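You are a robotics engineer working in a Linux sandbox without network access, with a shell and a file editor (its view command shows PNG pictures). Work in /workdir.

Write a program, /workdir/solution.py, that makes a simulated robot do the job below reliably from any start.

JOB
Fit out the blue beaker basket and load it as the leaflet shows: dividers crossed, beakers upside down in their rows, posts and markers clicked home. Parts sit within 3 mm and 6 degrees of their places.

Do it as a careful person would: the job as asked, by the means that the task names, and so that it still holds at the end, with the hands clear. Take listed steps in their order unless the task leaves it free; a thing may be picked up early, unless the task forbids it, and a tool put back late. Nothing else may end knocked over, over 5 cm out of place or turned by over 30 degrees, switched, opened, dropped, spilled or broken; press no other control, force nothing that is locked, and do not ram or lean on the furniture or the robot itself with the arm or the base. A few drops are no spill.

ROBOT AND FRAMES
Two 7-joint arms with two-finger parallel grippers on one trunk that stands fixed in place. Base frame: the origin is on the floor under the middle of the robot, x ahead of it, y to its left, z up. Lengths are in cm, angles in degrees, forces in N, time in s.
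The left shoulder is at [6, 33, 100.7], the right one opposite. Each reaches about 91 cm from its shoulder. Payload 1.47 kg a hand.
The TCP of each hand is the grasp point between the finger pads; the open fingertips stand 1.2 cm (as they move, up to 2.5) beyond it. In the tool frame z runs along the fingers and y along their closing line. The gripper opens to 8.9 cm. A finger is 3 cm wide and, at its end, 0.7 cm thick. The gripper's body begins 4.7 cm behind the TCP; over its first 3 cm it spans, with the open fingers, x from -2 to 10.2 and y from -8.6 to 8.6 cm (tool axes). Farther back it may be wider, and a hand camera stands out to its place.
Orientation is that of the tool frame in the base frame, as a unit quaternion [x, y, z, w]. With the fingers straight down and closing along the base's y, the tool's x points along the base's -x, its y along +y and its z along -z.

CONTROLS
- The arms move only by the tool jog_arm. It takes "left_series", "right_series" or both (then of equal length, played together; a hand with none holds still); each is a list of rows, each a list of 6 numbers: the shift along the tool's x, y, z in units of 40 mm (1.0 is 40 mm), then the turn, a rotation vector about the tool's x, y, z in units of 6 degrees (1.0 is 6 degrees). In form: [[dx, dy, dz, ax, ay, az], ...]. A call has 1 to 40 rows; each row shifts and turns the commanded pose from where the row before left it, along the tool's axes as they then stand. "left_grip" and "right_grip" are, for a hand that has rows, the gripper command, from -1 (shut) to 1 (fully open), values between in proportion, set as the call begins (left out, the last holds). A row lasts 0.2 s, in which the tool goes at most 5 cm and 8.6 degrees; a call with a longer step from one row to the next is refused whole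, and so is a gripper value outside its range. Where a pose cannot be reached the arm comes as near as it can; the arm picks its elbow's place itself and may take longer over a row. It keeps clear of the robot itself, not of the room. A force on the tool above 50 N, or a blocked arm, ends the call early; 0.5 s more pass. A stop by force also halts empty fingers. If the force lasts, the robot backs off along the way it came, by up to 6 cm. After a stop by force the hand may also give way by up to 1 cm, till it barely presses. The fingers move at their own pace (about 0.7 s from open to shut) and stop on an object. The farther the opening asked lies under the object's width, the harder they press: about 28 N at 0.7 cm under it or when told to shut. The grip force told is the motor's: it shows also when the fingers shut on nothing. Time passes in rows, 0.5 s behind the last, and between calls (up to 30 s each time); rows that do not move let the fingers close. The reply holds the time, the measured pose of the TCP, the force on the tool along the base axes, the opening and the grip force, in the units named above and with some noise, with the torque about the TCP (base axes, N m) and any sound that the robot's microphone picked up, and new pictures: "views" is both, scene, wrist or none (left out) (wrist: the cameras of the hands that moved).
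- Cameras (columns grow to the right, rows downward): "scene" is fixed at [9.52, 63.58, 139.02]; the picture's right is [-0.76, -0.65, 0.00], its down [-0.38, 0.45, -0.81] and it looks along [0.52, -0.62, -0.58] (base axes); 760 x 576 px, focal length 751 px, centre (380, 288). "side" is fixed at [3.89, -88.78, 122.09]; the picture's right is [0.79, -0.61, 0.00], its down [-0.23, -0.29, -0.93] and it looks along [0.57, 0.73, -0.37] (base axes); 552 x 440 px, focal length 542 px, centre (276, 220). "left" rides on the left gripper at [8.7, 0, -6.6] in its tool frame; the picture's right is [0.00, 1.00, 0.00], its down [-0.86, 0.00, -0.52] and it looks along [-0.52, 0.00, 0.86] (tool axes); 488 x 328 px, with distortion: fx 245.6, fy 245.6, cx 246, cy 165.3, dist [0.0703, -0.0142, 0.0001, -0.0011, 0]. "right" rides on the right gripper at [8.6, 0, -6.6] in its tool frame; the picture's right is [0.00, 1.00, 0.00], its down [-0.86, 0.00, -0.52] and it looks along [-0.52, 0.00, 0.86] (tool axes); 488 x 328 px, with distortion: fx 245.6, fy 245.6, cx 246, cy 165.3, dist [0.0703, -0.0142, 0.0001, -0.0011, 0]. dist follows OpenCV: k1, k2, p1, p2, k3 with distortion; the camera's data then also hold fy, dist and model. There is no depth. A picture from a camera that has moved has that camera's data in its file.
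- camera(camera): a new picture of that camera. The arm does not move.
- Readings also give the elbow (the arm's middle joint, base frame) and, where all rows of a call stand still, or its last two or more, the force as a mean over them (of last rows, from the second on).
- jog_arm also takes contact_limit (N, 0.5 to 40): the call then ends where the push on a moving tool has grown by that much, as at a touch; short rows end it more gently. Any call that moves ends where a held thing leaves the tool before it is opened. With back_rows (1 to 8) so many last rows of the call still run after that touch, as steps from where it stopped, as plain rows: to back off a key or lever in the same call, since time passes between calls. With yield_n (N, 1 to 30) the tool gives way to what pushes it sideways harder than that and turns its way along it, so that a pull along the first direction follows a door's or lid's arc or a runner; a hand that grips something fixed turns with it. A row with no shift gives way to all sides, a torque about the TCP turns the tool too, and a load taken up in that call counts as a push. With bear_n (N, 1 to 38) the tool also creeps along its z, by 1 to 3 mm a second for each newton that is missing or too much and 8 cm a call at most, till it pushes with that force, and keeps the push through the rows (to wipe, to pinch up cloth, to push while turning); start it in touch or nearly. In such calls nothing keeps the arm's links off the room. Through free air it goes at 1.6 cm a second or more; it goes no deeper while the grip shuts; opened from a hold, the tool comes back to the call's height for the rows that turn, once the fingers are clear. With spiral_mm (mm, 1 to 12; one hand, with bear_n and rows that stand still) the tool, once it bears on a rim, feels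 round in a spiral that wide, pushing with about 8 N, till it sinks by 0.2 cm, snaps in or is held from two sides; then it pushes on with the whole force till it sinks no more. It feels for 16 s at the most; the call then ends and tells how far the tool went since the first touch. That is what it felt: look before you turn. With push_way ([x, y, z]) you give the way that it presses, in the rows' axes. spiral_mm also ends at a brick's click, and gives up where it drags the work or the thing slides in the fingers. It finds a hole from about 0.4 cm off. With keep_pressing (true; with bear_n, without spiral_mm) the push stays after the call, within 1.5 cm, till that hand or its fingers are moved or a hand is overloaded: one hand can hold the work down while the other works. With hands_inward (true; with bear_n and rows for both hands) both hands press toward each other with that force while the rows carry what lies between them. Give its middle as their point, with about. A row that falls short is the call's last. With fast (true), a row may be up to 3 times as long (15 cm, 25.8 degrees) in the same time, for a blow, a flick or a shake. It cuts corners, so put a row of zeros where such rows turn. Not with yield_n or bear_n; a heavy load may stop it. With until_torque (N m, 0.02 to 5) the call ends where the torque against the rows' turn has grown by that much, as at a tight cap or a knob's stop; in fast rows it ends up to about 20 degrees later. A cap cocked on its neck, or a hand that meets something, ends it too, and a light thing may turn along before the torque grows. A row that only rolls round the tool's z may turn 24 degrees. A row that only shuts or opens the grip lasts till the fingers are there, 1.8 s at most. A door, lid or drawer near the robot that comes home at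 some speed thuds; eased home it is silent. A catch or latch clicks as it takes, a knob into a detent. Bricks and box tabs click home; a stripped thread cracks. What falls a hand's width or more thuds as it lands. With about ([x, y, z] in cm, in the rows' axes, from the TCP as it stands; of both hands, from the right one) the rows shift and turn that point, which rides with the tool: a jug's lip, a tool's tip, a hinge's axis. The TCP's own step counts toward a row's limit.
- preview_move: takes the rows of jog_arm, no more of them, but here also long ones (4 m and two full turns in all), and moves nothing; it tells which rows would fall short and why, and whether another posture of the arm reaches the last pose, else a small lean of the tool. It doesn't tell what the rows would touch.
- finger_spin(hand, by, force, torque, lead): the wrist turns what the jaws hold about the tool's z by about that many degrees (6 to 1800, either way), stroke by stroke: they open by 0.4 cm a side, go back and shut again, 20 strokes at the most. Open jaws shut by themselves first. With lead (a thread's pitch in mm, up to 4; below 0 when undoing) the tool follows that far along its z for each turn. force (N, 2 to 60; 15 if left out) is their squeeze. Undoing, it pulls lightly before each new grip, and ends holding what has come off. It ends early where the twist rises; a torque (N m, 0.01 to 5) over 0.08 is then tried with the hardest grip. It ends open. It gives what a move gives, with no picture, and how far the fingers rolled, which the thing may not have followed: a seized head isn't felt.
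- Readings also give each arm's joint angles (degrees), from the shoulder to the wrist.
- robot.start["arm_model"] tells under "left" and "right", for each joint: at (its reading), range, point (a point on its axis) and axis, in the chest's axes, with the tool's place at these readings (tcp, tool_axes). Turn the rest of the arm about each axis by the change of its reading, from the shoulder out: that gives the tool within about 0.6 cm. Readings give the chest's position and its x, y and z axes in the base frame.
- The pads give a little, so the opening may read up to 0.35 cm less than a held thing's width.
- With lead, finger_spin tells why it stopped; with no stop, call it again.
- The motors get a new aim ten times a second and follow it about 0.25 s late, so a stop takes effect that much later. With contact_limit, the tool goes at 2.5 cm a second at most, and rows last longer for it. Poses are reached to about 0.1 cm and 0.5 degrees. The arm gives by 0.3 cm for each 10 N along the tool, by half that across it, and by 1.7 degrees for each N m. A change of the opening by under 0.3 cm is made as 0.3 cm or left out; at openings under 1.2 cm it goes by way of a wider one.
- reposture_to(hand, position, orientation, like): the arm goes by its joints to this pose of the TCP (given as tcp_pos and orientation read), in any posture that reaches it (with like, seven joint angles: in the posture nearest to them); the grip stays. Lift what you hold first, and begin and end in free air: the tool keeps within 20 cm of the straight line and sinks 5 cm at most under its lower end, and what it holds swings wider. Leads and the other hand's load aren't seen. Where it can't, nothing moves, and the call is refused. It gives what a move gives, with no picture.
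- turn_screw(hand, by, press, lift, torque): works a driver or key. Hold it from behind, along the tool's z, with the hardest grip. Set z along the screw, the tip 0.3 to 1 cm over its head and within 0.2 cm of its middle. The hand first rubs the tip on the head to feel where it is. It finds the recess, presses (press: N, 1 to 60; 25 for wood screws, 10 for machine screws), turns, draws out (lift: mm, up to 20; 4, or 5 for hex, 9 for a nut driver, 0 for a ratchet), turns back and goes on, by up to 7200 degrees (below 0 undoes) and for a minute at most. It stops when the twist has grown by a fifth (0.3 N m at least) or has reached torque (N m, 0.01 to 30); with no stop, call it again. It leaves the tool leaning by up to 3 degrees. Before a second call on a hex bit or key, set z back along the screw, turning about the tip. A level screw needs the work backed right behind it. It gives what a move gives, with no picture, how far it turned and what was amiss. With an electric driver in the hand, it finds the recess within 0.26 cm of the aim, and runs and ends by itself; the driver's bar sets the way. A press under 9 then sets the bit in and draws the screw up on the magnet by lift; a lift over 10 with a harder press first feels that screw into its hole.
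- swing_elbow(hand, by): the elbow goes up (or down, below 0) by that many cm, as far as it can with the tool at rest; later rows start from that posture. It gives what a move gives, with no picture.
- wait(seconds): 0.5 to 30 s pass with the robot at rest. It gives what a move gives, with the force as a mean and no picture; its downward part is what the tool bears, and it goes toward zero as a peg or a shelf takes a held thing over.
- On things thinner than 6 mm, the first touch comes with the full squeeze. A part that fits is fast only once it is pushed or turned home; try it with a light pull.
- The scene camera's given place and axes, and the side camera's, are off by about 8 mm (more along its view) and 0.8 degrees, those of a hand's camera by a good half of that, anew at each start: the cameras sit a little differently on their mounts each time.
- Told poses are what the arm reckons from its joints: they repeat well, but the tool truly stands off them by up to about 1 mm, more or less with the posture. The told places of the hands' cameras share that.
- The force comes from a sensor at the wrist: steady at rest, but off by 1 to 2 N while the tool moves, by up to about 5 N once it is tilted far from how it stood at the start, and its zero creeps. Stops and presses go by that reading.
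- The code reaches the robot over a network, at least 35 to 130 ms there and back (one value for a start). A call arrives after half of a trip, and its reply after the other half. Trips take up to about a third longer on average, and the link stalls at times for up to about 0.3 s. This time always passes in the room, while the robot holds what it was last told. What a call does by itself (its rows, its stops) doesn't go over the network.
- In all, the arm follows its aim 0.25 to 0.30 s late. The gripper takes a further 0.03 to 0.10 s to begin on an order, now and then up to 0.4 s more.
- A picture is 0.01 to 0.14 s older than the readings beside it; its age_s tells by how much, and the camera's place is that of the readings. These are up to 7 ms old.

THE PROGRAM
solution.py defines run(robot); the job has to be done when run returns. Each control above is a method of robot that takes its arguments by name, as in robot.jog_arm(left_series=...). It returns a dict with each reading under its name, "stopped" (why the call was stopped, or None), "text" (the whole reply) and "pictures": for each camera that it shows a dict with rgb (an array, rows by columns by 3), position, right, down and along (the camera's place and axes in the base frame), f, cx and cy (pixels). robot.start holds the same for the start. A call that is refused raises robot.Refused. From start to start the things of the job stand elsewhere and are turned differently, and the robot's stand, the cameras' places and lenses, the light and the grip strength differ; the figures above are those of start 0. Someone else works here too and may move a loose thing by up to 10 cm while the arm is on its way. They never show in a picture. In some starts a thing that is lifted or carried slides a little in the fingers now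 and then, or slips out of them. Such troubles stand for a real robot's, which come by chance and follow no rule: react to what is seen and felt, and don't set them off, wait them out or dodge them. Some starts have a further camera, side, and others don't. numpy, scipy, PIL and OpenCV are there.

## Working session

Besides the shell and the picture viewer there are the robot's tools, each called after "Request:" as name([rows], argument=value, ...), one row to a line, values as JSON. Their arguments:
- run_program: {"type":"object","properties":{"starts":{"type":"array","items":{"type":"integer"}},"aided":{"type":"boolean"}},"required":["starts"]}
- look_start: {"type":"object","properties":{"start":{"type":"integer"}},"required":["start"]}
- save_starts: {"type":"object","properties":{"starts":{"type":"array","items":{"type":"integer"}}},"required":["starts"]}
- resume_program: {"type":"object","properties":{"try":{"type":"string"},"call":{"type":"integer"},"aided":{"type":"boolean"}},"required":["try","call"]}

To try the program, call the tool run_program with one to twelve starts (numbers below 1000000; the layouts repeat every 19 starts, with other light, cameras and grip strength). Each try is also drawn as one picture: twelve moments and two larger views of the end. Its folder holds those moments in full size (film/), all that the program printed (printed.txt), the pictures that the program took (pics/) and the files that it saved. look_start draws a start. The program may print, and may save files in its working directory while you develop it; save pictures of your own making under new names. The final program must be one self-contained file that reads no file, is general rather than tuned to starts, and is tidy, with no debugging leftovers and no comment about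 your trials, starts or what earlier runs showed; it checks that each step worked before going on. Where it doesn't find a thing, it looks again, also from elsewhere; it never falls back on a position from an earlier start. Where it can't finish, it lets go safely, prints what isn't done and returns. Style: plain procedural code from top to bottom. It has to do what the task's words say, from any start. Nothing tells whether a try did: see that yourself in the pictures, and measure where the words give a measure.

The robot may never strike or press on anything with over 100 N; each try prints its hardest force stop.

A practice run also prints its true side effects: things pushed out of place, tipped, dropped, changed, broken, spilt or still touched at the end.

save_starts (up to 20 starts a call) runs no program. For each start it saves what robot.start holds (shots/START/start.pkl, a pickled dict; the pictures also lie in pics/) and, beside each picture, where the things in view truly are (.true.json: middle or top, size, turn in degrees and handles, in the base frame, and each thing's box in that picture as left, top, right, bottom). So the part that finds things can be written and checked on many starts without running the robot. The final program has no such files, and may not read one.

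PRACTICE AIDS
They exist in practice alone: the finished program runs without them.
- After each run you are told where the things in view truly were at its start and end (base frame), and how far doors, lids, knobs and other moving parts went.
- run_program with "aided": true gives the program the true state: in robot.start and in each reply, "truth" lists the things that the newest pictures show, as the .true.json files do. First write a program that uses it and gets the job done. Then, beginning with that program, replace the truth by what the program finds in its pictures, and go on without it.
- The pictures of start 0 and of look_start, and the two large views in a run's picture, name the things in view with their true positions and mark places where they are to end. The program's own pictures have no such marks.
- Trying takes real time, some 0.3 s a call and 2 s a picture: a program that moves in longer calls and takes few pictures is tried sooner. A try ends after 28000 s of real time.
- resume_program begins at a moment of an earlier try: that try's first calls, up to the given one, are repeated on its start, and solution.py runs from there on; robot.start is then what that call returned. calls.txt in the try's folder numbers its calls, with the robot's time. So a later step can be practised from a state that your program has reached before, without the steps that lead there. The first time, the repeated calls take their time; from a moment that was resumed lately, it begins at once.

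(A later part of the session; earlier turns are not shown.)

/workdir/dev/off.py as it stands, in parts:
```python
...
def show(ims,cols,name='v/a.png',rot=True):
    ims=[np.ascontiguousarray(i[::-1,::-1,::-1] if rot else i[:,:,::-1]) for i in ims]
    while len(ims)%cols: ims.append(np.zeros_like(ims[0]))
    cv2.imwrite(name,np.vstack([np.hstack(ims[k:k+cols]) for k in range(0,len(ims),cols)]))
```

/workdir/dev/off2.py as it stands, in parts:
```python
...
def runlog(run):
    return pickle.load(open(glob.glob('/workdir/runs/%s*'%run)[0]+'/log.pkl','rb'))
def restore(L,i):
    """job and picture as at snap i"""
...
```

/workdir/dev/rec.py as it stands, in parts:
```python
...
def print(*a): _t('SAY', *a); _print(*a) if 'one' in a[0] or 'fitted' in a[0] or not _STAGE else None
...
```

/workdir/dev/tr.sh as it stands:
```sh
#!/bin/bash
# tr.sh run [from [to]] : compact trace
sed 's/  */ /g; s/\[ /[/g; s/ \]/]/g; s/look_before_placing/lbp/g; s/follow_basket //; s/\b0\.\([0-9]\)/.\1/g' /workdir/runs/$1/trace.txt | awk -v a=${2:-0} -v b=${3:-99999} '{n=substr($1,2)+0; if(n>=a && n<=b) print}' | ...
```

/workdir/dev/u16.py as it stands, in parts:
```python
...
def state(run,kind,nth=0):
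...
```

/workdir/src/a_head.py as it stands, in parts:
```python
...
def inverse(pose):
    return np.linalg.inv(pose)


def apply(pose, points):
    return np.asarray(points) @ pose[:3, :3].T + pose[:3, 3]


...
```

```bash
cd /workdir && cat src/f_look.py; cat dev/rec.py; cat dev/mk.sh; cat dev/u16.py; cat dev/mock.py dev/m1.py; ls runs
```

```text
# ---------------------------------------------------------------- looking about

# Views of a hand's camera: the point that it faces, told from the basket's middle, its distance, yaw and pitch.
BASKET_VIEWS = {"right": ((0, 0, 36, -25, -10), (0, 0, 28, -15, 15), (0, 0, 33, -130, -5)),
                "left": ((0, 0, 36, 0, -10), (0, 0, 28, 10, 15), (0, 0, 33, 110, -5))}
TABLE_VIEWS = {"left": ((-2, 28, 40, 95, -10), (-8, 24, 40, 25, -10), (8, 24, 36, 25, 0)),
               "right": ((-4, -33, 36, -100, -5), (-5, -34, 36, -35, 0))}
OVERVIEWS = {"right": ((0, 0, 38, -25, -10), (0, 0, 36, -130, -5)), "left": ((0, 0, 38, 10, -10), (0, 0, 36, 110, -5))}


def look_about(job, views, swing=0, above=TALLEST):
    """Take pictures from some views, keeping above anything unknown that may stand on the table."""
    pictures = []
    blanket = new_thing("blanket", shift(z=job["level"]), [box((0, 150), (-150, 150), (-9, above))])
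    job["things"].append(blanket)
    for hand in views:
        park(job, other(hand))
        for x, y, distance, yaw, pitch in views[hand]:
            go_and_face(job, hand, job["centre"] + (x, y, 0), distance, yaw + swing, pitch)
            pictures.append(snap(job, hand))
    job["things"] = without(job["things"], blanket)
    return pictures


def look_around(job, point, distance, swing=0, above=TALLEST):
    """Take pictures of a point on the table from several sides."""
    x, y = point[:2] - job["centre"][:2]
    near, far = HANDS if point[1] > 0 else HANDS[::-1]
    side = 1 if near == "left" else -1
    views = {far: [(x, y, distance, -30 * side, 0)] if abs(point[1]) < 25 else [],
             near: [(x, y, distance, yaw * side, pitch) for yaw, pitch in ((-70, 0), (25, -15), (115, 0))]}
    return look_about(job, views, swing, above)


def measure_basket(job, pictures, guess):
    """Calibrate the hand cameras on the basket. Gives its pose, or None if the pictures don't agree on one."""
    balance_colours(job, guess, pictures)
    for picture in pictures:
        develop(job, picture)
    if not all(seat_camera(job, hand, [picture for picture in pictures if picture["camera"] == hand]) for hand in HANDS):
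        return None
    sightings = []
    for picture in pictures:
        develop(job, picture)
        basket = new_thing("basket", guess)
        match = fit(basket, [picture], [], (1, 1, 1, 1, 1, 2), (6, 4, 3, 2, 2)) if sightings else 0
        pose, match = (basket["pose"], match) if match > 0.75 else basket_in(picture, guess)
        if match > 0.7:
            sightings.append((picture, pose))
            guess = pose
    if len(sightings) < 5:
        return None
    pose, mismatch = calibrate(job, sightings)
    for picture in pictures:
        develop(job, picture)
    return pose if mismatch < 5 else None


def stands_upright(marker, pictures, things):
    """Whether the pictures bear out that a marker stands on its open end. If not, it needs a closer look."""
    trial, views = dict(marker), showing(marker, pictures, things, 30)
    if len(views) > 1:
        settle(trial, views, things)
    return len(views) > 1 and lean(trial["pose"]) < 6


def survey(job):
    """Find the basket, the scenery and the parts. Tells whether the basket was found."""
    pictures = [new_picture(job, camera, shot) for camera, shot in job["robot"].start["pictures"].items()]
    for attempt in range(4):
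        guess = rough_basket(pictures)
        job["centre"], job["level"] = guess[:3, 3], guess[2, 3]
        table = shift(*job["centre"]) @ shift(-24, 44, 0)
        job["things"] = [new_thing("wall", table), new_thing("leaflet", table @ shift(25, -57, 0))]
        if attempt == 0:
            park(job, "left", 50)
            park(job, "right", 300)
        pictures = look_about(job, BASKET_VIEWS, 15 * attempt)
        pose = measure_basket(job, pictures, guess)
        if pose is not None:
            job["basket"] = new_thing("basket", pose)
            job["centre"], job["level"] = pose[:3, 3].copy(), pose[2, 3]
            pictures += look_about(job, TABLE_VIEWS)
            job["things"] = [job["basket"]] + find_scenery(job["basket"], pictures)
            job["table"] = job["things"][1]
            for kind in PARTS:
                search_upright(job, kind, pictures, missing(job, kind), 0.3)
            groups = [[thing for thing in loose(job) if family(thing["kind"]) == name] for name in STANDS]
            job["things"] += [stand_under(group) for group in groups if len(group) > 1]
            for marker in [thing for thing in loose(job) if thing["kind"] in MARKERS]:
                if not stands_upright(marker, pictures, without(job["things"], marker)):
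                    forget(job, marker)
            return True
        pictures = pictures[-2:] + [snap(job, "scene")]
    return False


def loose(job, kind=None):
    """The known parts that aren't in their places yet."""
    fitted = [place["thing"] for place in job["places"]]
    return [thing for thing in without(job["things"], *fitted) if thing["kind"] in PARTS and kind in (None, thing["kind"])]


def missing(job, kind):
    """How many parts of a kind have not been found."""
    return sum(place["kind"] == kind for place in job["places"]) - sum(thing["kind"] == kind for thing in job["things"])


def vacate(job, thing):
    for place in job["places"]:
        if place["thing"] is thing:
            place["thing"] = None


def forget(job, thing):
    vacate(job, thing)
    job["things"] = without(job["things"], thing)
    job["last seen"][thing["kind"]] = position(thing)


def goal_of(job, place):
    return job["basket"]["pose"] @ place["pose"]


def misplacement(job, thing, place):
    """How far a part's middle is from its place, and by how much it is turned out of it."""
    goal = goal_of(job, place)
    angles = [apart(goal[:3, 2], thing["pose"][:3, 2])]
    if thing["kind"] in DIVIDERS:
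        angles.append(90 - abs(90 - apart(goal[:3, 0], thing["pose"][:3, 0])))
    return np.linalg.norm(position(thing) - apply(goal, middle(thing))), max(angles)


def set_basket(job, pose):
    """The basket has a new pose, and so has all that is in it."""
    move = pose @ inverse(job["basket"]["pose"])
    for thing in [job["basket"]] + [place["thing"] for place in job["places"] if place["thing"] is not None]:
        thing["pose"] = move @ thing["pose"]


def follow_basket(job, pictures):
    """Bring the basket's pose up to date from some pictures. Tells whether they show it about where it was."""
    others = without(job["things"], job["basket"])
    basket = dict(job["basket"])
    match = fit(basket, pictures, others, (0.5, 0.5, 0, 0, 0, 1), (6, 4, 2, 2))
    rim = quality(new_thing("basket", basket["pose"], basket["shape"][GRID_BARS:]), pictures, others)
    if match + rim < 0.8 or rim < 0.4:
        return False
    set_basket(job, basket["pose"])
    return True


def find_basket_again(job, pictures):
    """Look for the basket within a hand's length of where it was. Tells whether it was found."""
    if not follow_basket(job, pictures):
        pose = best_pose(BASKET_BLOCK, around(job["basket"]["pose"], 14, 1.0, range(-40, 41, 5)), pictures, [], 0.9)
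        model = new_thing("basket", pose)
        poses = around(pose, 2.5, 0.25, range(-4, 5, 2))
        tries = [new_thing("basket", pose) for pose in peaks(poses, evidence(model, poses, pictures, [], 0.2), 0.9, 6)]
        marks = [fit(basket, pictures, [], (1, 1, 0, 0, 0, 2), (4, 3, 2, 2)) for basket in tries]
        if marks:
            set_basket(job, tries[np.argmax(marks)]["pose"])
    return follow_basket(job, pictures)


def check_known(job, pictures):
    """Measure anew the parts that a knock can move, and forget those that are no longer where they were."""
    movable = loose(job) + [place["thing"] for place in job["places"] if place["thing"] and place["kind"] in BEAKERS]
    for thing in movable:
        others, trial = without(job["things"], thing), dict(thing)
        if len(showing(thing, pictures, others, 12)) > 1:
            spread = (0.4, 0.4, 0.03, 0, 0, 1.0) if "fallen" not in thing else (0.3, 0.3, 0.2, 2, 2, 2)
            if fit(trial, pictures, others, spread, (6, 4, 2, 2)) * body_likeness(trial, pictures, others) < 0.3:
                forget(job, thing)
            else:
                thing["pose"] = trial["pose"]


def check_beakers(job):
    """A beaker fills a place if it stands well within the limits there."""
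    for place in job["places"]:
        if place["kind"] in BEAKERS:
            limit = 0.2 if place["thing"] is None and place["tries"] < 3 else 0.26
            place["thing"] = next((thing for thing in job["things"] if thing["kind"] == place["kind"]
                                   and np.all(np.less(misplacement(job, thing, place), (limit, 4)))), None)


def find_fallen(job, kind, pictures, radius):
    """Search some pictures for a part that has fallen, and make sure of it from close by. Tells whether it was found."""
    tried = []
    for mark, thing in search_fallen(job, kind, pictures, job["last seen"].get(kind, job["centre"]), radius):
        spot = position(thing)
        if mark > 0.15 and len(tried) < 2 and all(np.linalg.norm(spot - earlier) > 6 for earlier in tried):
            tried.append(spot)
            top = apply(thing["pose"], part_skin(kind))[:, 2].max() - job["level"]
            distance = {"divider": 30, "marker": 17}.get(family(kind), 23) + spot[2] - job["level"]
            close = look_around(job, spot, distance, 45, top + 1)
            views = close + showing(thing, pictures, job["things"], 12)[:3]
            for mark, found in search_fallen(job, kind, views, spot, HEIGHT[kind] + (10 if kind in DIVIDERS else 2))[:1]:
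                if mark > 0.37:
                    settle(found, close, job["things"])
                    standing = kind not in DIVIDERS and lean(found["pose"]) < 6
                    found["pose"] = shift(*position(found) - middle(found)) if standing else found["pose"]
                    job["things"].append({**found, "fallen": True})
                    return True
    return False


def look_again(job, near, swing=0):
    """Things aren't where they were: look for them near a point, and then all over the table."""
    pictures = look_about(job, OVERVIEWS, swing, 16)
    find_basket_again(job, pictures)
    pictures = look_around(job, near, 36, swing, 16) + pictures
    for radius in (22, 200):
        if radius > 100:
            pictures += look_about(job, TABLE_VIEWS, swing, 16)
        check_known(job, pictures)
        for kind in PARTS:
            if missing(job, kind) and kind not in MARKERS:
                search_upright(job, kind, pictures, missing(job, kind), 0.5)
        for kind in PARTS:
            while missing(job, kind) and find_fallen(job, kind, pictures, radius):
                pass
        if not any(missing(job, kind) for kind in PARTS):
            break
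    check_beakers(job)


# ---- development wrapper
import pickle as _pickle, time as _time, sys as _sys, traceback as _tb
np.set_printoptions(suppress=True, linewidth=250, precision=2)
_LOG = []; _S = {'n': 0, 'job': None, 'truth': None, 'clock': 0, 'all': {}}; _SNAPS = []
_TR = open('trace.txt', 'w'); _print = print
def _t(*a): _print('[%d %.0fs]' % (_S['n'], _S['clock']), *a, file=_TR, flush=True)
def print(*a): _t('SAY', *a); _print(*a) if 'one' in a[0] or 'fitted' in a[0] or not _STAGE else None
class _Rec:
    def __init__(self, robot):
        self._r = robot; self.start = robot.start; self.Refused = robot.Refused
    def __getattr__(self, name):
        fn = getattr(self._r, name)
        def call(**kw):
            try:
                r = fn(**kw)
            except self.Refused as e:
                _t('   REFUSED', name, e); raise
            _S['n'] += 1
            _S['clock'] = r.get('clock', _S['clock'])
            if r.get('pictures'): _S['truth'] = r.get('truth')
            _LOG.append((name, kw, {k: v for k, v in r.items() if k != 'pictures'}))
            odd = {k: v for k, v in r.items() if v is not None and not k.startswith(('left_', 'right_', 'chest', 'pictures', 'truth', 'text', 'right joints', 'left joints', 'clock', 'every row', 'stopped in', 'taken', 'stops so far'))}
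            if 'as much as was asked' in str(odd.get('stopped')): odd.pop('stopped')
            if 'stopped' in odd: odd['stopped'] = odd['stopped'].split('hand): ')[-1].split('; the commanded')[0]
            if odd: _t('   !', name, {k: str(v)[:170] for k, v in odd.items()})
            if _time.time() - _S['w'] > _LIMIT: raise TimeoutError
            return r
        return call
def _wrap(name, after, before=None):
    fn = globals()[name]
    def w(*a, **k):
        pre = before(*a, **k) if before else None
        r = fn(*a, **k); after(r, pre, _sys._getframe(1).f_code.co_name, *a, **k); return r
    globals()[name] = w
def _truths():
    seen = []
    for e in _SNAPS[:-9:-1]:
        seen += e['truth'] or []
        if e['who'] != 'look_about': break
    return seen
def _true(thing):
    k = {'basket': 'beaker basket', 'post': 'stacking post'}.get(thing['kind'], thing['kind'])
    c = [t for t in _truths() if t['name'] == k]
    if not c: return ''
    m = apply(thing['pose'], (-0.35, 0, 2.2) if k == 'beaker basket' else (0, 0, HEIGHT[thing['kind']] / 2))
    t = min(c, key=lambda t: np.linalg.norm(m - t['centre']))
    return 'T %s tilt %s/%.0f' % (m - t['centre'], t['tilt'], 180 - lean(thing['pose']) if 'beaker' in thing['kind'] else lean(thing['pose'])) if np.linalg.norm(m - t['centre']) < 3.5 or k != 'stacking post' else ''
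def _fit(r, pre, who, thing, pictures, things, spread, reaches=None, frame=None):
    if who in ('basket_in', '<listcomp>', 'search_upright', 'find_scenery', 'search_fallen', 'measure_basket', 'seat_camera', 'look_before_placing', 'check_known', 'marker_mark'): _S['q'] = r; return
    f = shift(*apply(pre, middle(thing))) if frame is None else frame
    _t('  fit', who, thing['kind'], 'q %.2f' % r, as_step(inverse(f) @ thing['pose'] @ inverse(pre) @ f), _true(thing))
_wrap('fit', _fit, lambda thing, *a, **k: thing['pose'])
_wrap('body_likeness', lambda r, p, who, thing, *a: _t('  known', thing['kind'], 'q %.2f b %.2f' % (_S['q'], r), position(thing).round(1), _true(thing)) if who == 'check_known' else None)
_wrap('quality', lambda r, p, who, *a: _t('  rim %.2f' % r) if who == 'follow_basket' and r < 0.55 else None)
_wrap('calibrate', lambda r, *a: _t('calibrate', r[0][:3, 3], round(heading(r[0]), 2), 'mismatch %.1f' % r[1]))
_wrap('search_upright', lambda r, p, who, job, kind, pics, n, *a: _t('upright', kind, n, *[t['pose'][:3, 3].round(1) for t in r]))
def _fallen(r, p, who, job, kind, pics, near, radius):
    _t('fallen', kind, 'pics', [p_['index'] for p_ in pics], 'near', near.round(1), radius)
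    for m, t in r[:3]: _t('     %.2f' % m, position(t).round(1), t['pose'][:3, 2], _true(t))
_wrap('search_fallen', _fallen)
_wrap('slots_shown', lambda r, p, who, thing, *a: _t('  openings %.2f' % r, thing['pose'][:3, 2]))
_wrap('settle', lambda r, p, who, thing, *a: _t('  settled', position(thing), thing['pose'][:3, 2], _true(thing)))
_wrap('forget', lambda r, p, who, job, thing: _t(' FORGET', who, thing['kind'], position(thing).round(1)))
def _desc(r):
    g = r['grip']['pose']; s = r['start'] @ g; e = r.get('end', r['start']) @ g
    return '%s %s tilt %d->%d yaw %d->%d w %.1f cost %.1f(%.1f) from %s to %s' % (r['thing']['kind'], r['hand'], 180 - lean(s), 180 - lean(e), round(heading(s)), round(heading(e)), r['grip']['width'], r['cost'], r['grip']['cost'], position(r['thing']).round(1), r['end'][:3, 3].round(1) if 'end' in r else 'relay')
def _glide(r, p, who, job, hand, poses, *a, **k):
    e = as_step(tool(job, hand) @ inverse(poses[-1])); e[:3] = tool(job, hand)[:3, 3] - poses[-1][:3, 3]
    if r or np.abs(e[:3]).max() > 0.35 or who in ('lead', 'click_home'):
        _t('  glide', who, hand[0], k.get('contact_limit', ''), 'STOP' if r else '', 'err', e[:3], 'F', force(job, hand), 'w', opening(job, hand))
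_plain_glide = glide
def glide(job, hand, poses, step=3.0, **k):
    d = _S.get('drop')
    if d is not None and job['held'][hand] is not None and not k and step == 3.0:
        rows = rows_through(job['aim'][hand], poses, step, 7.0)
        if d < len(rows):
            if d > 0: jog(job, hand, rows[:d])
            w = opening(job, hand) + 1.5
            jog(job, hand, rows[d:d + 2], **{hand + '_grip': min(1, 2 * w / FULL_OPEN - 1)})
            set_fingers(job, hand, 0)
            job['aim'][hand] = tool(job, hand); _S['drop'] = None
            _t('STAGED DROP', job['held'][hand]['kind'], position(job['held'][hand]).round(1))
            return 'the held thing left the tool'
        _S['drop'] -= len(rows)
    return _plain_glide(job, hand, poses, step, **k)
_wrap('glide', _glide)
for _n in ('seat_beaker', 'seat_divider', 'click_home'):
    _wrap(_n, lambda r, p, who, job, hand, goal, n: _t(' SEAT', r, 'off', job['held'][hand]['pose'][:3, 3] - goal[:3, 3], 'F', force(job, hand), job['heard'].replace('None', '').split()[-2:]))
_wrap('travel', lambda r, p, who, job, hand, goal: _t('  travel', who, hand, r[-60:], goal[:3, 3]) if r else None)
_wrap('go_and_face', lambda r, p, who, job, hand, *a: _t('  NO VIEW', hand, a) if not r else None)
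_wrap('set_fingers', lambda r, p, who, job, hand, w: _t('  grip', hand[0], r, job['readings'][hand + '_grasp_force']) if w == 0 else None)
def _before_take(job, plan):
    _t('TAKE', _desc(plan)); k = plan['thing']['kind']; _S['drop'] = None
    n = _S['all'].get(family(k), 0)
    if _S['rng'].random() < _STAGE.get(family(k), 0) and n < _MOST.get(family(k), 2) and 'fallen' not in plan['thing']:
        _S['drop'] = int(_S['rng'].integers(0, 7 if k in MARKERS else 17)); _S['all'][family(k)] = n + 1
_wrap('take', lambda r, *a: _t(' TROUBLE take', r) if r else None, _before_take)
for _n in ('put', 'hand_over', 'set_down', 'press_home'):
    _wrap(_n, lambda r, p, who, *a, n=_n: _t(' TROUBLE' if r else ' done', n, r))
_wrap('plan_pass', lambda r, p, who, job, hand, thing, held, w, f, twice: _t(' PASS', twice, r and (round(r[0], 1), held[:3, 3], r[1]['pose'][:3, 3])) if who == '<genexpr>' else None)
def _snap(r, p, who, job, camera):
    _S['job'] = job; r['index'] = len(_SNAPS)
    _SNAPS.append({'n': _S['n'], 'who': who, 'camera': camera, 'truth': _S['truth'], 'picture': {k: (np.clip(v + .5, 0, 255).astype(np.uint8) if k == 'raw' else v) for k, v in r.items() if k not in ('rgb', 'own')},
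                   'width': {h: opening(job, h) for h in HANDS}, 'tools': {h: tool(job, h) for h in HANDS}, 'mount': dict(job['mount']), 'balance': dict(job['balance']),
                   'things': [(t['kind'], t['pose'], any(t is h for h in job['held'].values()), any(t is q['thing'] for q in job['places']), t.get('fallen')) for t in job['things'] if t['kind'] != 'blanket']})
    if who != 'look_about': _t('  pic', len(_SNAPS) - 1, camera, who)
_wrap('snap', _snap)
_wrap('look_about', lambda r, p, who, *a: _t('  pics', who, [q['index'] for q in r]))
def _judge():
    T = _truths(); B = [t for t in T if t['name'] == 'beaker basket']
    if not B: return
    B = shift(*B[0]['centre'][:2], B[0]['foot_top_z'][0]) @ turn('z', B[0]['yaw'] + 90) @ shift(0.35); out = []
    for p in places()[:17]:
        c = [t for t in T if t['name'] == p['kind'].replace('post', 'stacking post')]
        g = apply(B @ p['pose'], (0, 0, HEIGHT[p['kind']] / 2)); e = min([np.linalg.norm(g - t['centre']) for t in c] + [99])
        out.append('-' if e > 3 else '%d' % round(e * 10))
    _t('ERR mm', *out); _print('err mm', ''.join(o if len(o) == 1 else '(%s)' % o for o in out))
_JOBS = {}
def _keep(job, place):
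    slim = {k: v for k, v in job.items() if k not in ('robot', 'stances', 'readings')}
    shapes = [(t, t.pop('shape')) for t in job['things']]
    _JOBS[_S['n']] = _pickle.dumps(slim)
    for t, s in shapes: t['shape'] = s
    _t('WORK', place['kind'], place['tries'])
_wrap('work_on', lambda *a: None, _keep)
_plain_survey = survey
def survey(job):
    if not _RESUME: return _plain_survey(job)
    job.update(_pickle.loads(_S['old'][1][_RESUME[1]]))
    for t in job['things']: t['shape'] = SHAPES[t['kind']]
    return True
_run = run
def run(robot):
    t, _S['w'] = _time.process_time(), _time.time()
    rec = _Rec(robot)
    if _RESUME:
        _S['old'] = _pickle.load(open('/workdir/runs/%s/jobs.pkl' % _RESUME[0], 'rb')); _S['n'] = _RESUME[1]
        old_log = _pickle.load(open('/workdir/runs/%s/log.pkl' % _RESUME[0], 'rb'))[1][:_RESUME[1]]; _LOG.extend(old_log)
        rec.start = dict(_S['old'][0])
        for e in old_log: rec.start.update({k: v for k, v in e[2].items() if k != 'pictures'})
    _S['rng'] = np.random.default_rng(int(rec.start['pictures']['scene']['rgb'].sum()) + _SEED)
    try:
        _run(rec)
        _judge()
    except Exception:
        _t(_tb.format_exc()); _print(_tb.format_exc()[-400:])
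    finally:
        _print('cpu', round(_time.process_time() - t), 'real', round(_time.time() - _S['w']), 'pics', len(_SNAPS))
        _pickle.dump((rec.start, _LOG, _SNAPS), open('log.pkl', 'wb'))
        _pickle.dump((rec.start, _JOBS), open('jobs.pkl', 'wb'))
#!/bin/bash
# mk.sh [stage dict] [most dict] [seed] [limit] [resume (run, call)]
cd /workdir; cat src/*.py dev/rec.py > solution.py
echo "_STAGE = ${1:-dict()}; _MOST = ${2:-dict()}; _SEED = ${3:-0}; _LIMIT = ${4:-2300}; _RESUME = ${5:-None}" >> solution.py
python -c "import ast;ast.parse(open('solution.py').read())" && python -m pyflakes solution.py 2>/dev/null; wc -l solution.py
exec(open('dev/off2.py').read())
def state(run,kind,nth=0):
    st,J=pickle.load(open('runs/%s/jobs.pkl'%run,'rb')); L=pickle.load(open('runs/%s/log.pkl'%run,'rb'))[1]
    for n,b in J.items():
        job=pickle.loads(b); pl=next(p for p in job['places'] if p['thing'] is None and p['tries']<=MOST_TRIES)
        if pl['kind']==kind:
            nth-=1
            if nth<0: break
    for t in job['things']: t['shape']=SHAPES[t['kind']]
    job['readings']=dict(st)
    for e in L[:n]: job['readings'].update(e[2])
    job['stances']={}; job['failed']={h:[] for h in HANDS}; return job,pl
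def desc(r):
    if not r: return 'NONE'
    g = r['grip']['pose']; s = r['start'] @ g; e = r.get('end', r['start']) @ g
    return '%s tilt %d->%d yaw %d->%d cost %.1f(%.1f)' % (r['hand'][0], 180 - lean(s), 180 - lean(e), round(heading(s)), round(heading(e)), r['cost'], r['grip']['cost'])
LAY={0:(61.8,-5),1:(56.8,0),2:(56.8,5),3:(51.8,5),5:(55.3,-9.6),6:(53,.9),7:(61.8,5),9:(51.8,10),10:(61.8,10),11:(66.8,0),16:(51.8,-10),18:(40.8,-4.2)}
if __name__=='__main__':
  job,pl=state('015_start74','post'); sh=dict(job['shoulder'])
  leaf=[t for t in job['things'] if t['kind']=='leaflet'][0]
  V={"new":SHAPES["leaflet"],
   }
  for k,(x,y) in LAY.items():
    job['shoulder']={h:sh[h]+(61.8-x,-5-y,0) for h in HANDS}; out=[]
    for name,shape in V.items():
        leaf['shape']=shape; job['stances']={}
        out.append(desc(plan_move(job,loose(job,'post'),[goal_of(job,pl)],job['things'])))
    print(k,' | '.join(out))
exec(open('dev/off2.py').read())
class Mock:
    class Refused(Exception): pass
    def __init__(s,job): s.job=job; s.pose={h:tool(job,h) for h in HANDS}; s.rows=0; s.path=[]; s.w={h:opening(job,h) for h in HANDS}
    def reply(s):
        r={'stopped':None,'text':''}
        for h in HANDS:
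            r[h+'_tcp_pos']=s.pose[h][:3,3].tolist(); r[h+'_orientation']=Rotation.from_matrix(s.pose[h][:3,:3]).as_quat().tolist(); r[h+'_width']=s.w[h]; r[h+'_ft_force']=[0,0,0]
        return r
    def jog_arm(s,**k):
        for h in HANDS:
            for row in k.get(h+'_series',[]):
                s.pose[h]=s.pose[h]@nudge(np.array(row)*[4,4,4,6,6,6]); s.rows+=1
                t=s.job['held'][h]
                if t is not None: s.path.append(apply(s.pose[h]@t['in hand'],middle(t)))
            if h+'_grip' in k: s.w[h]=(k[h+'_grip']+1)/2*FULL_OPEN
        return s.reply()
    def preview_move(s,**k): return {'text':''}
    def reposture_to(s,hand,position,orientation,like):
        s.pose[hand]=shift(*position); s.pose[hand][:3,:3]=Rotation.from_quat(orientation).as_matrix(); return s.reply()
exec(open('dev/mock.py').read())
for run in ('015_start74',):
    L=runlog(run)
    for i,e in enumerate(L[2]):
        if e['who']!='take': continue
        job,p=restore(L,i); job['robot']=Mock(job)
        place=next(q for q in job['places'] if q['thing'] is None)
        if not loose(job,place['kind']): continue
        t0=time.time()
        plan=plan_move(job,loose(job,place['kind']),[goal_of(job,place)],job['things'],(p['camera'],))
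        if not plan: print(run,i,'no plan'); continue
        h=plan['hand']; th=plan['thing']; th['pose']=plan['start']; g=plan['grip']
        park(job,other(h)); set_fingers(job,h,g['open']); a=travel(job,h,backed(th['pose']@g['pose'],APPROACH)); glide(job,h,[th['pose']@g['pose']])
        close_on(job,h,th,g); set_fingers(job,h,g['width']); glide(job,h,[raised(job['aim'][h],3)]); job['robot'].path=[]; r0=job['robot'].rows
        b=carry(job,h,raised(plan['end'],HOVER[family(th['kind'])])); P=np.array(job['robot'].path or [position(th)])
        ins=apply(inverse(job['table']['pose']),P)
        print(run,i,th['kind'],a,b,'rows',job['robot'].rows-r0,'inset %.1f..%.1f min %.1f  zmax %.1f'%(ins[0,0],ins[-1,0],ins[:,0].min(),ins[:,2].max()-HEIGHT[th['kind']]/2),'t %.1f'%(time.time()-t0))
002_start17
003_start0
004_start0
005_start11
005_start18
006_start1
006_start10
006_start12
006_start13
006_start16
006_start17
006_start5
006_start6
007_start13
008_start19
008_start20
008_start24
008_start30
008_start35
008_start37
009_start0
010_start19
010_start30
010_start35
010_start37
011_start30
011_start35
011_start40
011_start41
011_start45
011_start47
012_start47
013_start14
013_start18
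013_start2
013_start3
013_start7
013_start9
014_start14
014_start18
014_start2
014_start3
014_start7
014_start9
015_start4
015_start66
015_start68
015_start74
015_start75
015_start8
016_start57
016_start64
016_start67
016_start87
016_start93
016_start94
```

```bash
cd /workdir && cat dev/tq.sh dev/off2.py dev/off.py dev/sn.py; grep -n "WORK post\|WORK green\|WORK orange\|TAKE post\|TAKE green\|TAKE orange\|TROUBLE\|SAY" runs/016_start93/trace.txt | tail -70 | cut -c1-200
```

```text
#!/bin/bash
/workdir/dev/tr.sh "$@" | sed 's/! preview_move.*hand would fall short.*(row [0-9]*: /PV /; s/; short by.*//' | awk '{k=$3 $4 $5 $6 $7 $8 $9; if($3=="PV" && k==p) next; p=k; print}' | grep -v " known \|  *pics\? " | cut -c1-170
exec(open('dev/off.py').read())
def runlog(run):
    return pickle.load(open(glob.glob('/workdir/runs/%s*'%run)[0]+'/log.pkl','rb'))
def restore(L,i):
    """job and picture as at snap i"""
    s,l,sn=L; e=sn[i]
    job={'readings':dict(s),'held':{h:None for h in HANDS},'balance':e['balance'],'mount':e['mount'],'heard':'','places':places(),'failed':{h:[] for h in HANDS},'stances':{},'last seen':{},'chance':np.random.default_rng(0)}
    for n,k,r in l[:e['n']]: job['readings'].update(r)
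    job['shoulder']={h:np.array(s["chest position"]) + s["arm_model"][h]["point"][1] for h in HANDS}
    job['aim']={h:tool(job,h) for h in HANDS}
    job['things']=[]
    for kind,pose,held,placed,*views in e['things']:
        t=new_thing(kind,pose); job['things'].append(t)
        if views and views[0] is not None: t['fallen']=True
        if kind=='basket': job['basket']=t; job['level']=pose[2,3]; job['centre']=pose[:3,3]
        if kind=='table': job['table']=t
        if placed: min([p for p in job['places'] if p['kind']==kind],key=lambda p:np.linalg.norm(goal_of(job,p)[:3,3]-pose[:3,3]))['thing']=t
        if held:
            h=min(HANDS,key=lambda h:np.linalg.norm(tool(job,h)[:3,3]-pose[:3,3])); job['held'][h]=t; t['in hand']=inverse(tool(job,h))@pose
    return job,picture_at(L,i,job)
def picture_at(L,i,job):
    e=L[2][i]; p=dict(e['picture']); p['raw']=p['raw'].astype(np.float32)
    p['own']=[new_thing('fingers',p['tool'],finger_shape(round(e['width'][p['camera']],1)))] if 'tool' in p else []
    develop(job,p); p['truth']=e['truth']; return p
def at_call(L,n): return next(i for i,e in enumerate(L[2]) if e['n']>=n)
def stats(t,truth):
    k={'post':'stacking post'}.get(t['kind'],t['kind']); m=apply(t['pose'],(0,0,HEIGHT[t['kind']]/2))
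    c=[x for x in truth if x['name']==k]
    if not c: return ''
    x=min(c,key=lambda x:np.linalg.norm(m-x['centre'])); return 'err %s lean %.0f/%s'%(m-x['centre'],lean(t['pose']),x['tilt'])
import sys,glob,pickle,time,os
os.chdir('/workdir')
for f in sorted(x[:-3] for x in os.listdir('src') if x.endswith('.py')): exec(compile(open(f'src/{f}.py').read(),f'src/{f}.py','exec'))
np.set_printoptions(suppress=True,linewidth=200,precision=2)
RUNS=sorted(glob.glob('runs/00[56]_*'))
def load(d):
    s,l=pickle.load(open(d+'/log.pkl','rb'))
    job={'readings':dict(s),'things':[],'held':{h:None for h in HANDS},'balance':{},'heard':'','start':s}
    job['mount']={h:inverse(tool(job,h))@told_pose(s['pictures'][h]) for h in HANDS}
    job['shoulder']={h:np.array(s["chest position"]) + s["arm_model"][h]["point"][1] for h in HANDS}
    job['first']=[new_picture(job,c,p) for c,p in s['pictures'].items()]
    pics=[]
    for n,k,r in l:
        job['readings'].update(r)
        for c,p in (r.get('pictures') or {}).items():
            pics.append(new_picture(job,c,p)); pics[-1]['truth']=r.get('truth')
    return job,pics,s['truth']
def true_things(truth):
    out=[]
    for t in truth:
        k={'beaker basket':'basket','stacking post':'post'}.get(t['name'],t['name'])
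        p=shift(t['centre'][0],t['centre'][1],t['foot_top_z'][0])@turn('z',t['yaw']+(90 if k=='basket' else 0))
        if k=='basket': p=p@shift(.35)
        out.append(new_thing(k,p))
    return out
def px(picture,X):
    flat=flatten(apply(inverse(picture['pose']),X)); k1,k2,p1,p2,k3=picture['dist']; x,y=flat.T; r=x*x+y*y; g=1+r*(k1+r*(k2+r*k3))
    return np.c_[x*g+2*p1*x*y+p2*(r+2*x*x),y*g+p1*(r+2*y*y)+2*p2*x*y]*picture['focal']+picture['centre']
def overlay(picture,things,allthings=None,S=2,meas=True):
    im=cv2.resize(np.clip(picture['rgb'],0,255).astype(np.uint8),None,fx=S,fy=S,interpolation=cv2.INTER_CUBIC)
    for t in things:
        if t['kind']=='wall': continue
        if t['kind']=='fingers':
            P=outline(t,{**picture,'own':[]},[])[0]; g=np.ones(len(P)); off=0*g
        else: P,N,off,g=measure(t,picture,allthings or things,2)
        for (u,v),o,q in zip((px(picture,P)+.5)*S-.5,off,g):
            cv2.circle(im,(int(round(u)),int(round(v))),0 if S<3 else 1,(0,255,0) if q>.25 and abs(o)<1 else (255,255,0) if q>.25 else (255,0,255),-1)
    return im
def show(ims,cols,name='v/a.png',rot=True):
    ims=[np.ascontiguousarray(i[::-1,::-1,::-1] if rot else i[:,:,::-1]) for i in ims]
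    while len(ims)%cols: ims.append(np.zeros_like(ims[0]))
    cv2.imwrite(name,np.vstack([np.hstack(ims[k:k+cols]) for k in range(0,len(ims),cols)]))
import sys,pickle,glob,cv2,numpy as np
# sn.py run "[idx]" cols scale
out=[]
for a in sys.argv[3:]:
    run,idx=a.split(':'); d=glob.glob('/workdir/runs/%s*'%run)[0]
    s,l,sn=pickle.load(open(d+'/log.pkl','rb'))
    for i in eval('['+idx+']'):
        im=cv2.resize(sn[i]['picture']['raw'][::-1,::-1,::-1],(int(488*float(sys.argv[2])),int(328*float(sys.argv[2]))),interpolation=cv2.INTER_CUBIC)
        cv2.putText(im,'%s %d c%d'%(run[9:],i,sn[i]['n']),(4,14),0,.45,(0,255,255),1); out.append(im)
c=int(sys.argv[1])
while len(out)%c: out.append(np.zeros_like(out[0]))
cv2.imwrite('/workdir/v/a.png',np.vstack([np.hstack(out[k:k+c]) for k in range(0,len(out),c)]))
235:[347 556s] WORK post 1
236:[347 556s] TAKE green marker left tilt 30->30 yaw -50->-38 w 2.0 cost 2.8(0.0) from [81.1  3.2 75.2] to [75.9 15.9 74.4]
240:[357 573s]  TROUBLE take the fingers met something
241:[357 573s] SAY post: the fingers met something
284:[434 748s] WORK post 2
285:[434 748s] TAKE green marker left tilt 30->30 yaw -50->-38 w 2.0 cost 6.8(0.2) from [81.1  3.3 75.1] to [75.9 15.9 74.4]
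289:[444 792s]  TROUBLE take the fingers met something
290:[444 792s] SAY post: the fingers met something
320:[500 926s] WORK post 3
321:[500 926s] TAKE post right tilt 24->25 yaw -10->-70 w 1.9 cost 4.5(1.2) from [47.8 21.3 79.1] to [ 75.4 -18.3  76. ]
326:[512 960s]  TROUBLE put no clear way within reach
327:[512 960s] SAY post: no clear way within reach
359:[566 1075s] WORK post 4
360:[566 1075s] TAKE post right tilt 26->45 yaw -95->120 w 1.9 cost 5.0(1.0) from [47.6 23.2 79.7] to [ 75.3 -18.2  76. ]
381:[598 1135s] WORK post 1
382:[598 1135s] TAKE post left tilt 15->15 yaw 120->130 w 1.9 cost 1.0(0.0) from [47.7 34.5 79. ] to [75.4  8.  76. ]
403:[630 1184s] WORK post 1
404:[630 1184s] TAKE post left tilt 0->0 yaw 110->70 w 1.9 cost 0.5(0.0) from [47.7 26.2 79.1] to [ 49.  -18.2  76. ]
430:[663 1232s] WORK post 1
431:[663 1232s] TAKE post left tilt 0->0 yaw 120->89 w 1.9 cost 0.3(0.0) from [47.7 30.2 79.1] to [49.5  8.3 76. ]
456:[696 1282s] WORK orange marker 1
457:[696 1282s] TAKE orange marker left tilt 12->9 yaw 161->0 w 2.0 cost 2.4(0.5) from [43.6 15.1 75.4] to [ 48.5 -12.   77. ]
485:[736 1356s] WORK green marker 1
486:[736 1356s] SAY green marker: out of reach
516:[781 1463s] WORK green marker 4
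517:[781 1463s] SAY green marker: out of reach
547:[824 1567s] WORK green marker 7
548:[824 1567s] SAY green marker: out of reach
639:[939 1800s] SAY Not done: green marker
```

```bash
cd /workdir && sed -n 235,242p runs/016_start93/trace.txt | cut -c1-400; sed -n 284,290p runs/016_start93/trace.txt | cut -c1-400; cat > dev/u18.py <<'EOF'
exec(open('dev/u16.py').read().split("if __name__")[0])
L=runlog('016_start93')
for n in list(range(352,361))+list(range(440,446)):
    name,kw,r=L[1][n-1]
    print(n,name,{k:(len(v) if isinstance(v,list) else v) for k,v in kw.items()}, r.get('left_tcp_pos'), r.get('left_elbow'), r.get('left_ft_force'), r.get('left_wrist_torque'), r.get('left_joint angles'), (r.get('stopped') or '')[:200])
job,pl=state('016_start93','post')
print(job['table']['pose'], job['basket']['pose'])
print([ (t['name'],t['centre'],t.get('size')) for t in L[0]['truth']][:8])
print(L[0]['arm_model']['left'])
EOF
python dev/u18.py
```

```text
[347 556s] WORK post 1
[347 556s] TAKE green marker left tilt 30->30 yaw -50->-38 w 2.0 cost 2.8(0.0) from [81.1  3.2 75.2] to [75.9 15.9 74.4]
[355 570s]   pic 50 left take
[355 570s]   fit take green marker q 0.85 [-0.12  0.15  0.    0.    0.    0.  ] 
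[356 572s]   glide take l 4 STOP err [-0.06 -0.35  6.37] F [-6.3  1.5  1.5] w 3.25
[357 573s]  TROUBLE take the fingers met something
[357 573s] SAY post: the fingers met something
[357 573s]  FORGET recover green marker [81.   3.4 75.2]
[434 748s] WORK post 2
[434 748s] TAKE green marker left tilt 30->30 yaw -50->-38 w 2.0 cost 6.8(0.2) from [81.1  3.3 75.1] to [75.9 15.9 74.4]
[442 789s]   pic 67 left take
[442 789s]   fit take green marker q 0.87 [ 0.02  0.04  0.    0.04 -0.03 -0.01] 
[443 791s]   glide take l 4 STOP err [-0.12 -0.04  5.74] F [-0.6  1.2 -0.2] w 3.28
[444 792s]  TROUBLE take the fingers met something
[444 792s] SAY post: the fingers met something
352 jog_arm {'left_series': 2} [79.17, 3.82, 85.0] [31.81, 23.91, 112.4] [0.1, 0.9, 0.1] [-0.1, 0.0, -0.03] [19.8, 56.7, -1.7, 60.2, 26.1, 39.7, 132.1] 
353 jog_arm {'left_series': 1} [80.3, 3.7, 83.59] [32.58, 23.69, 110.18] [-9.6, 1.5, 2.6] [-0.03, -0.5, 0.5] [19.7, 61.2, -2.0, 54.7, 25.7, 40.2, 133.0] 
354 preview_move {'left_series': 1} None None None None None 
355 camera {'camera': 'left'} None None None None None 
356 jog_arm {'left_series': 17, 'contact_limit': 4} [80.37, 3.72, 83.48] [32.5, 23.51, 110.39] [-6.3, 1.5, 1.5] [-0.05, -0.33, 0.31] [20.1, 60.9, -2.4, 55.7, 25.8, 38.9, 133.1] stopped in row 3 (left hand): the force on the tool changed by as much as was asked; the commanded pose now lies on the row's line, as far along as the tool got
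357 jog_arm {'left_series': 1} [80.24, 3.8, 83.61] [32.7, 23.8, 110.1] [-14.0, -0.3, 3.2] [0.14, -0.69, 0.68] [19.4, 61.5, -1.8, 53.8, 25.8, 41.5, 132.9] 
358 preview_move {'left_series': 12} None None None None None 
359 jog_arm {'left_series': 2} [80.2, 4.2, 88.12] [32.4, 24.29, 111.21] [-20.0, 4.6, -9.1] [-0.74, -0.44, 1.23] [18.7, 59.1, -2.5, 50.4, 25.3, 48.4, 135.8] 
360 jog_arm {'left_series': 2} [80.24, 4.18, 90.69] [32.5, 24.4, 111.09] [-23.0, 5.7, -12.5] [-1.04, -0.45, 1.51] [18.7, 59.3, -3.3, 45.7, 24.5, 53.4, 139.2] 
440 jog_arm {'left_series': 1} [80.18, 4.27, 83.36] [32.6, 23.81, 110.38] [-0.7, 1.7, -0.7] [-0.24, -0.11, -0.05] [19.6, 60.7, -2.8, 55.7, 28.0, 40.5, 131.0] 
441 preview_move {'left_series': 1} None None None None None 
442 camera {'camera': 'left'} None None None None None 
443 jog_arm {'left_series': 18, 'contact_limit': 4} [80.23, 4.23, 82.61] [32.68, 23.81, 110.12] [-0.6, 1.2, -0.2] [-0.15, -0.06, -0.02] [19.6, 61.5, -2.7, 55.6, 28.2, 39.8, 130.7] stopped in row 4 (left hand): the force on the tool changed by as much as was asked; the commanded pose now lies on the row's line, as far along as the tool got
444 jog_arm {'left_series': 1} [80.29, 4.24, 83.45] [32.6, 23.6, 110.41] [-3.3, 1.3, -1.1] [-0.19, -0.18, 0.15] [20.1, 60.9, -3.5, 55.2, 27.6, 40.7, 132.1] 
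445 preview_move {'left_series': 12} None None None None None 
[[ 1.    0.    0.   40.21]
 [-0.    1.    0.   38.93]
 [ 0.    0.    1.   73.95]
 [ 0.    0.    0.    1.  ]] [[ 1.    0.    0.   62.16]
 [-0.    1.    0.   -5.08]
 [ 0.    0.    1.   73.95]
 [ 0.    0.    0.    1.  ]]
[('beaker basket', [61.8, -5.0, 76.2], [28.7, 29.4, 4.5]), ('yellow divider', [59.2, -40.9, 77.3], [24.1, 0.3, 5.4]), ('white divider', [55.2, -40.9, 77.3], [24.1, 0.3, 5.4]), ('yellow divider', [51.2, -40.9, 77.3], [24.1, 0.3, 5.4]), ('white divider', [47.2, -40.9, 77.3], [24.1, 0.3, 5.4]), ('red beaker', [66.6, 23.8, 79.2], [6.2, 5.9, 9.5]), ('red beaker', [57.1, 32.0, 79.2], [6.2, 5.9, 9.5]), ('red beaker', [76.1, 15.6, 79.2], [6.2, 5.9, 9.5])]
{'at': [90.24, -28.77, -66.06, 119.67, -27.25, 74.69, -145.2], 'range': [[-175.0, 175.0], [-116.0, 118.0], [-175.0, 175.0], [-3.0, 181.0], [-175.0, 175.0], [-95.0, 178.0], [-175.0, 175.0]], 'point': [[6.0, 33.0, 0.0], [6.0, 33.0, 0.0], [6.06, 47.1, 25.68], [10.85, 45.22, 26.71], [41.48, 28.22, 24.31], [41.48, 28.22, 24.31], [47.73, 23.9, 14.61]], 'axis': [[0.0, 0.0, -1.0], [1.0, -0.0042, 0.0], [-0.002, -0.4814, -0.8765], [0.4091, 0.7994, -0.44], [-0.7919, 0.5506, 0.2642], [0.5713, 0.8207, 0.0018], [-0.0009, -0.0016, 1.0]], 'slides': [False, False, False, False, False, False, False], 'tcp': [47.75, 23.92, -0.37], 'tool_axes': [[-1.0, 0.0008, -0.0009], [0.0008, 1.0, 0.0016], [0.0009, 0.0016, -1.0]]}
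```

```bash
cd /workdir && ls runs/016_start93 runs/016_start93/film | head -60; sed -n 1,30p runs/016_start93/calls.txt
```

```text
runs/016_start93:
calls.txt
film
film.png
jobs.pkl
log.pkl
pics
printed.txt
solution.py
trace.txt

runs/016_start93/film:
00_0s.png
01_51s.png
02_111s.png
03_184s.png
04_291s.png
05_404s.png
06_620s.png
07_827s.png
08_1029s.png
09_1273s.png
10_1494s.png
11_1800s.png
1 1.6 s preview_move
2 5.5 s jog_arm
3 7.7 s reposture_to
4 7.8 s preview_move
5 11.7 s jog_arm
6 13.5 s reposture_to
7 13.7 s preview_move
8 19.2 s jog_arm
9 19.3 s camera
10 19.5 s preview_move
11 22.0 s jog_arm
12 22.2 s camera
13 22.4 s preview_move
14 28.0 s jog_arm
15 28.1 s camera
16 28.3 s preview_move
17 33.8 s jog_arm
18 34.0 s preview_move
19 39.8 s jog_arm
20 39.9 s camera
21 40.1 s preview_move
22 41.5 s jog_arm
23 41.7 s camera
24 41.8 s preview_move
25 45.7 s jog_arm
26 45.9 s camera
27 48.4 s preview_move
28 50.7 s jog_arm
29 50.8 s camera
30 51.0 s preview_move
```

```bash
cd /workdir && cat > dev/u19.py <<'EOF'
exec(open('dev/u16.py').read().split("if __name__")[0])
L=runlog('016_start93')
ims=[]
for i in (50,67,1,4):
    job,p=restore(L,i)
    im=cv2.resize(np.clip(p['rgb'],0,255).astype(np.uint8),None,fx=2,fy=2,interpolation=cv2.INTER_CUBIC)
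    T=restore(L,50)[0]['table']['pose']
    for x,c in ((44,(0,255,0)),(43,(255,0,0)),(42,(255,255,0))):
        X=apply(T,[(x,y,0) for y in np.arange(-90,0,2.)])
        loc=apply(inverse(p['pose']),X); X=X[(loc[:,2]>1)&(np.abs(loc[:,0]/loc[:,2])<1.2)&(np.abs(loc[:,1]/loc[:,2])<.9)]
        for u,v in (px(p,X)+.5)*2-.5: cv2.circle(im,(int(u),int(v)),1,c,-1)
    ims.append(im)
show(ims,2)
EOF
python dev/u19.py
```

```text
(no output)
```

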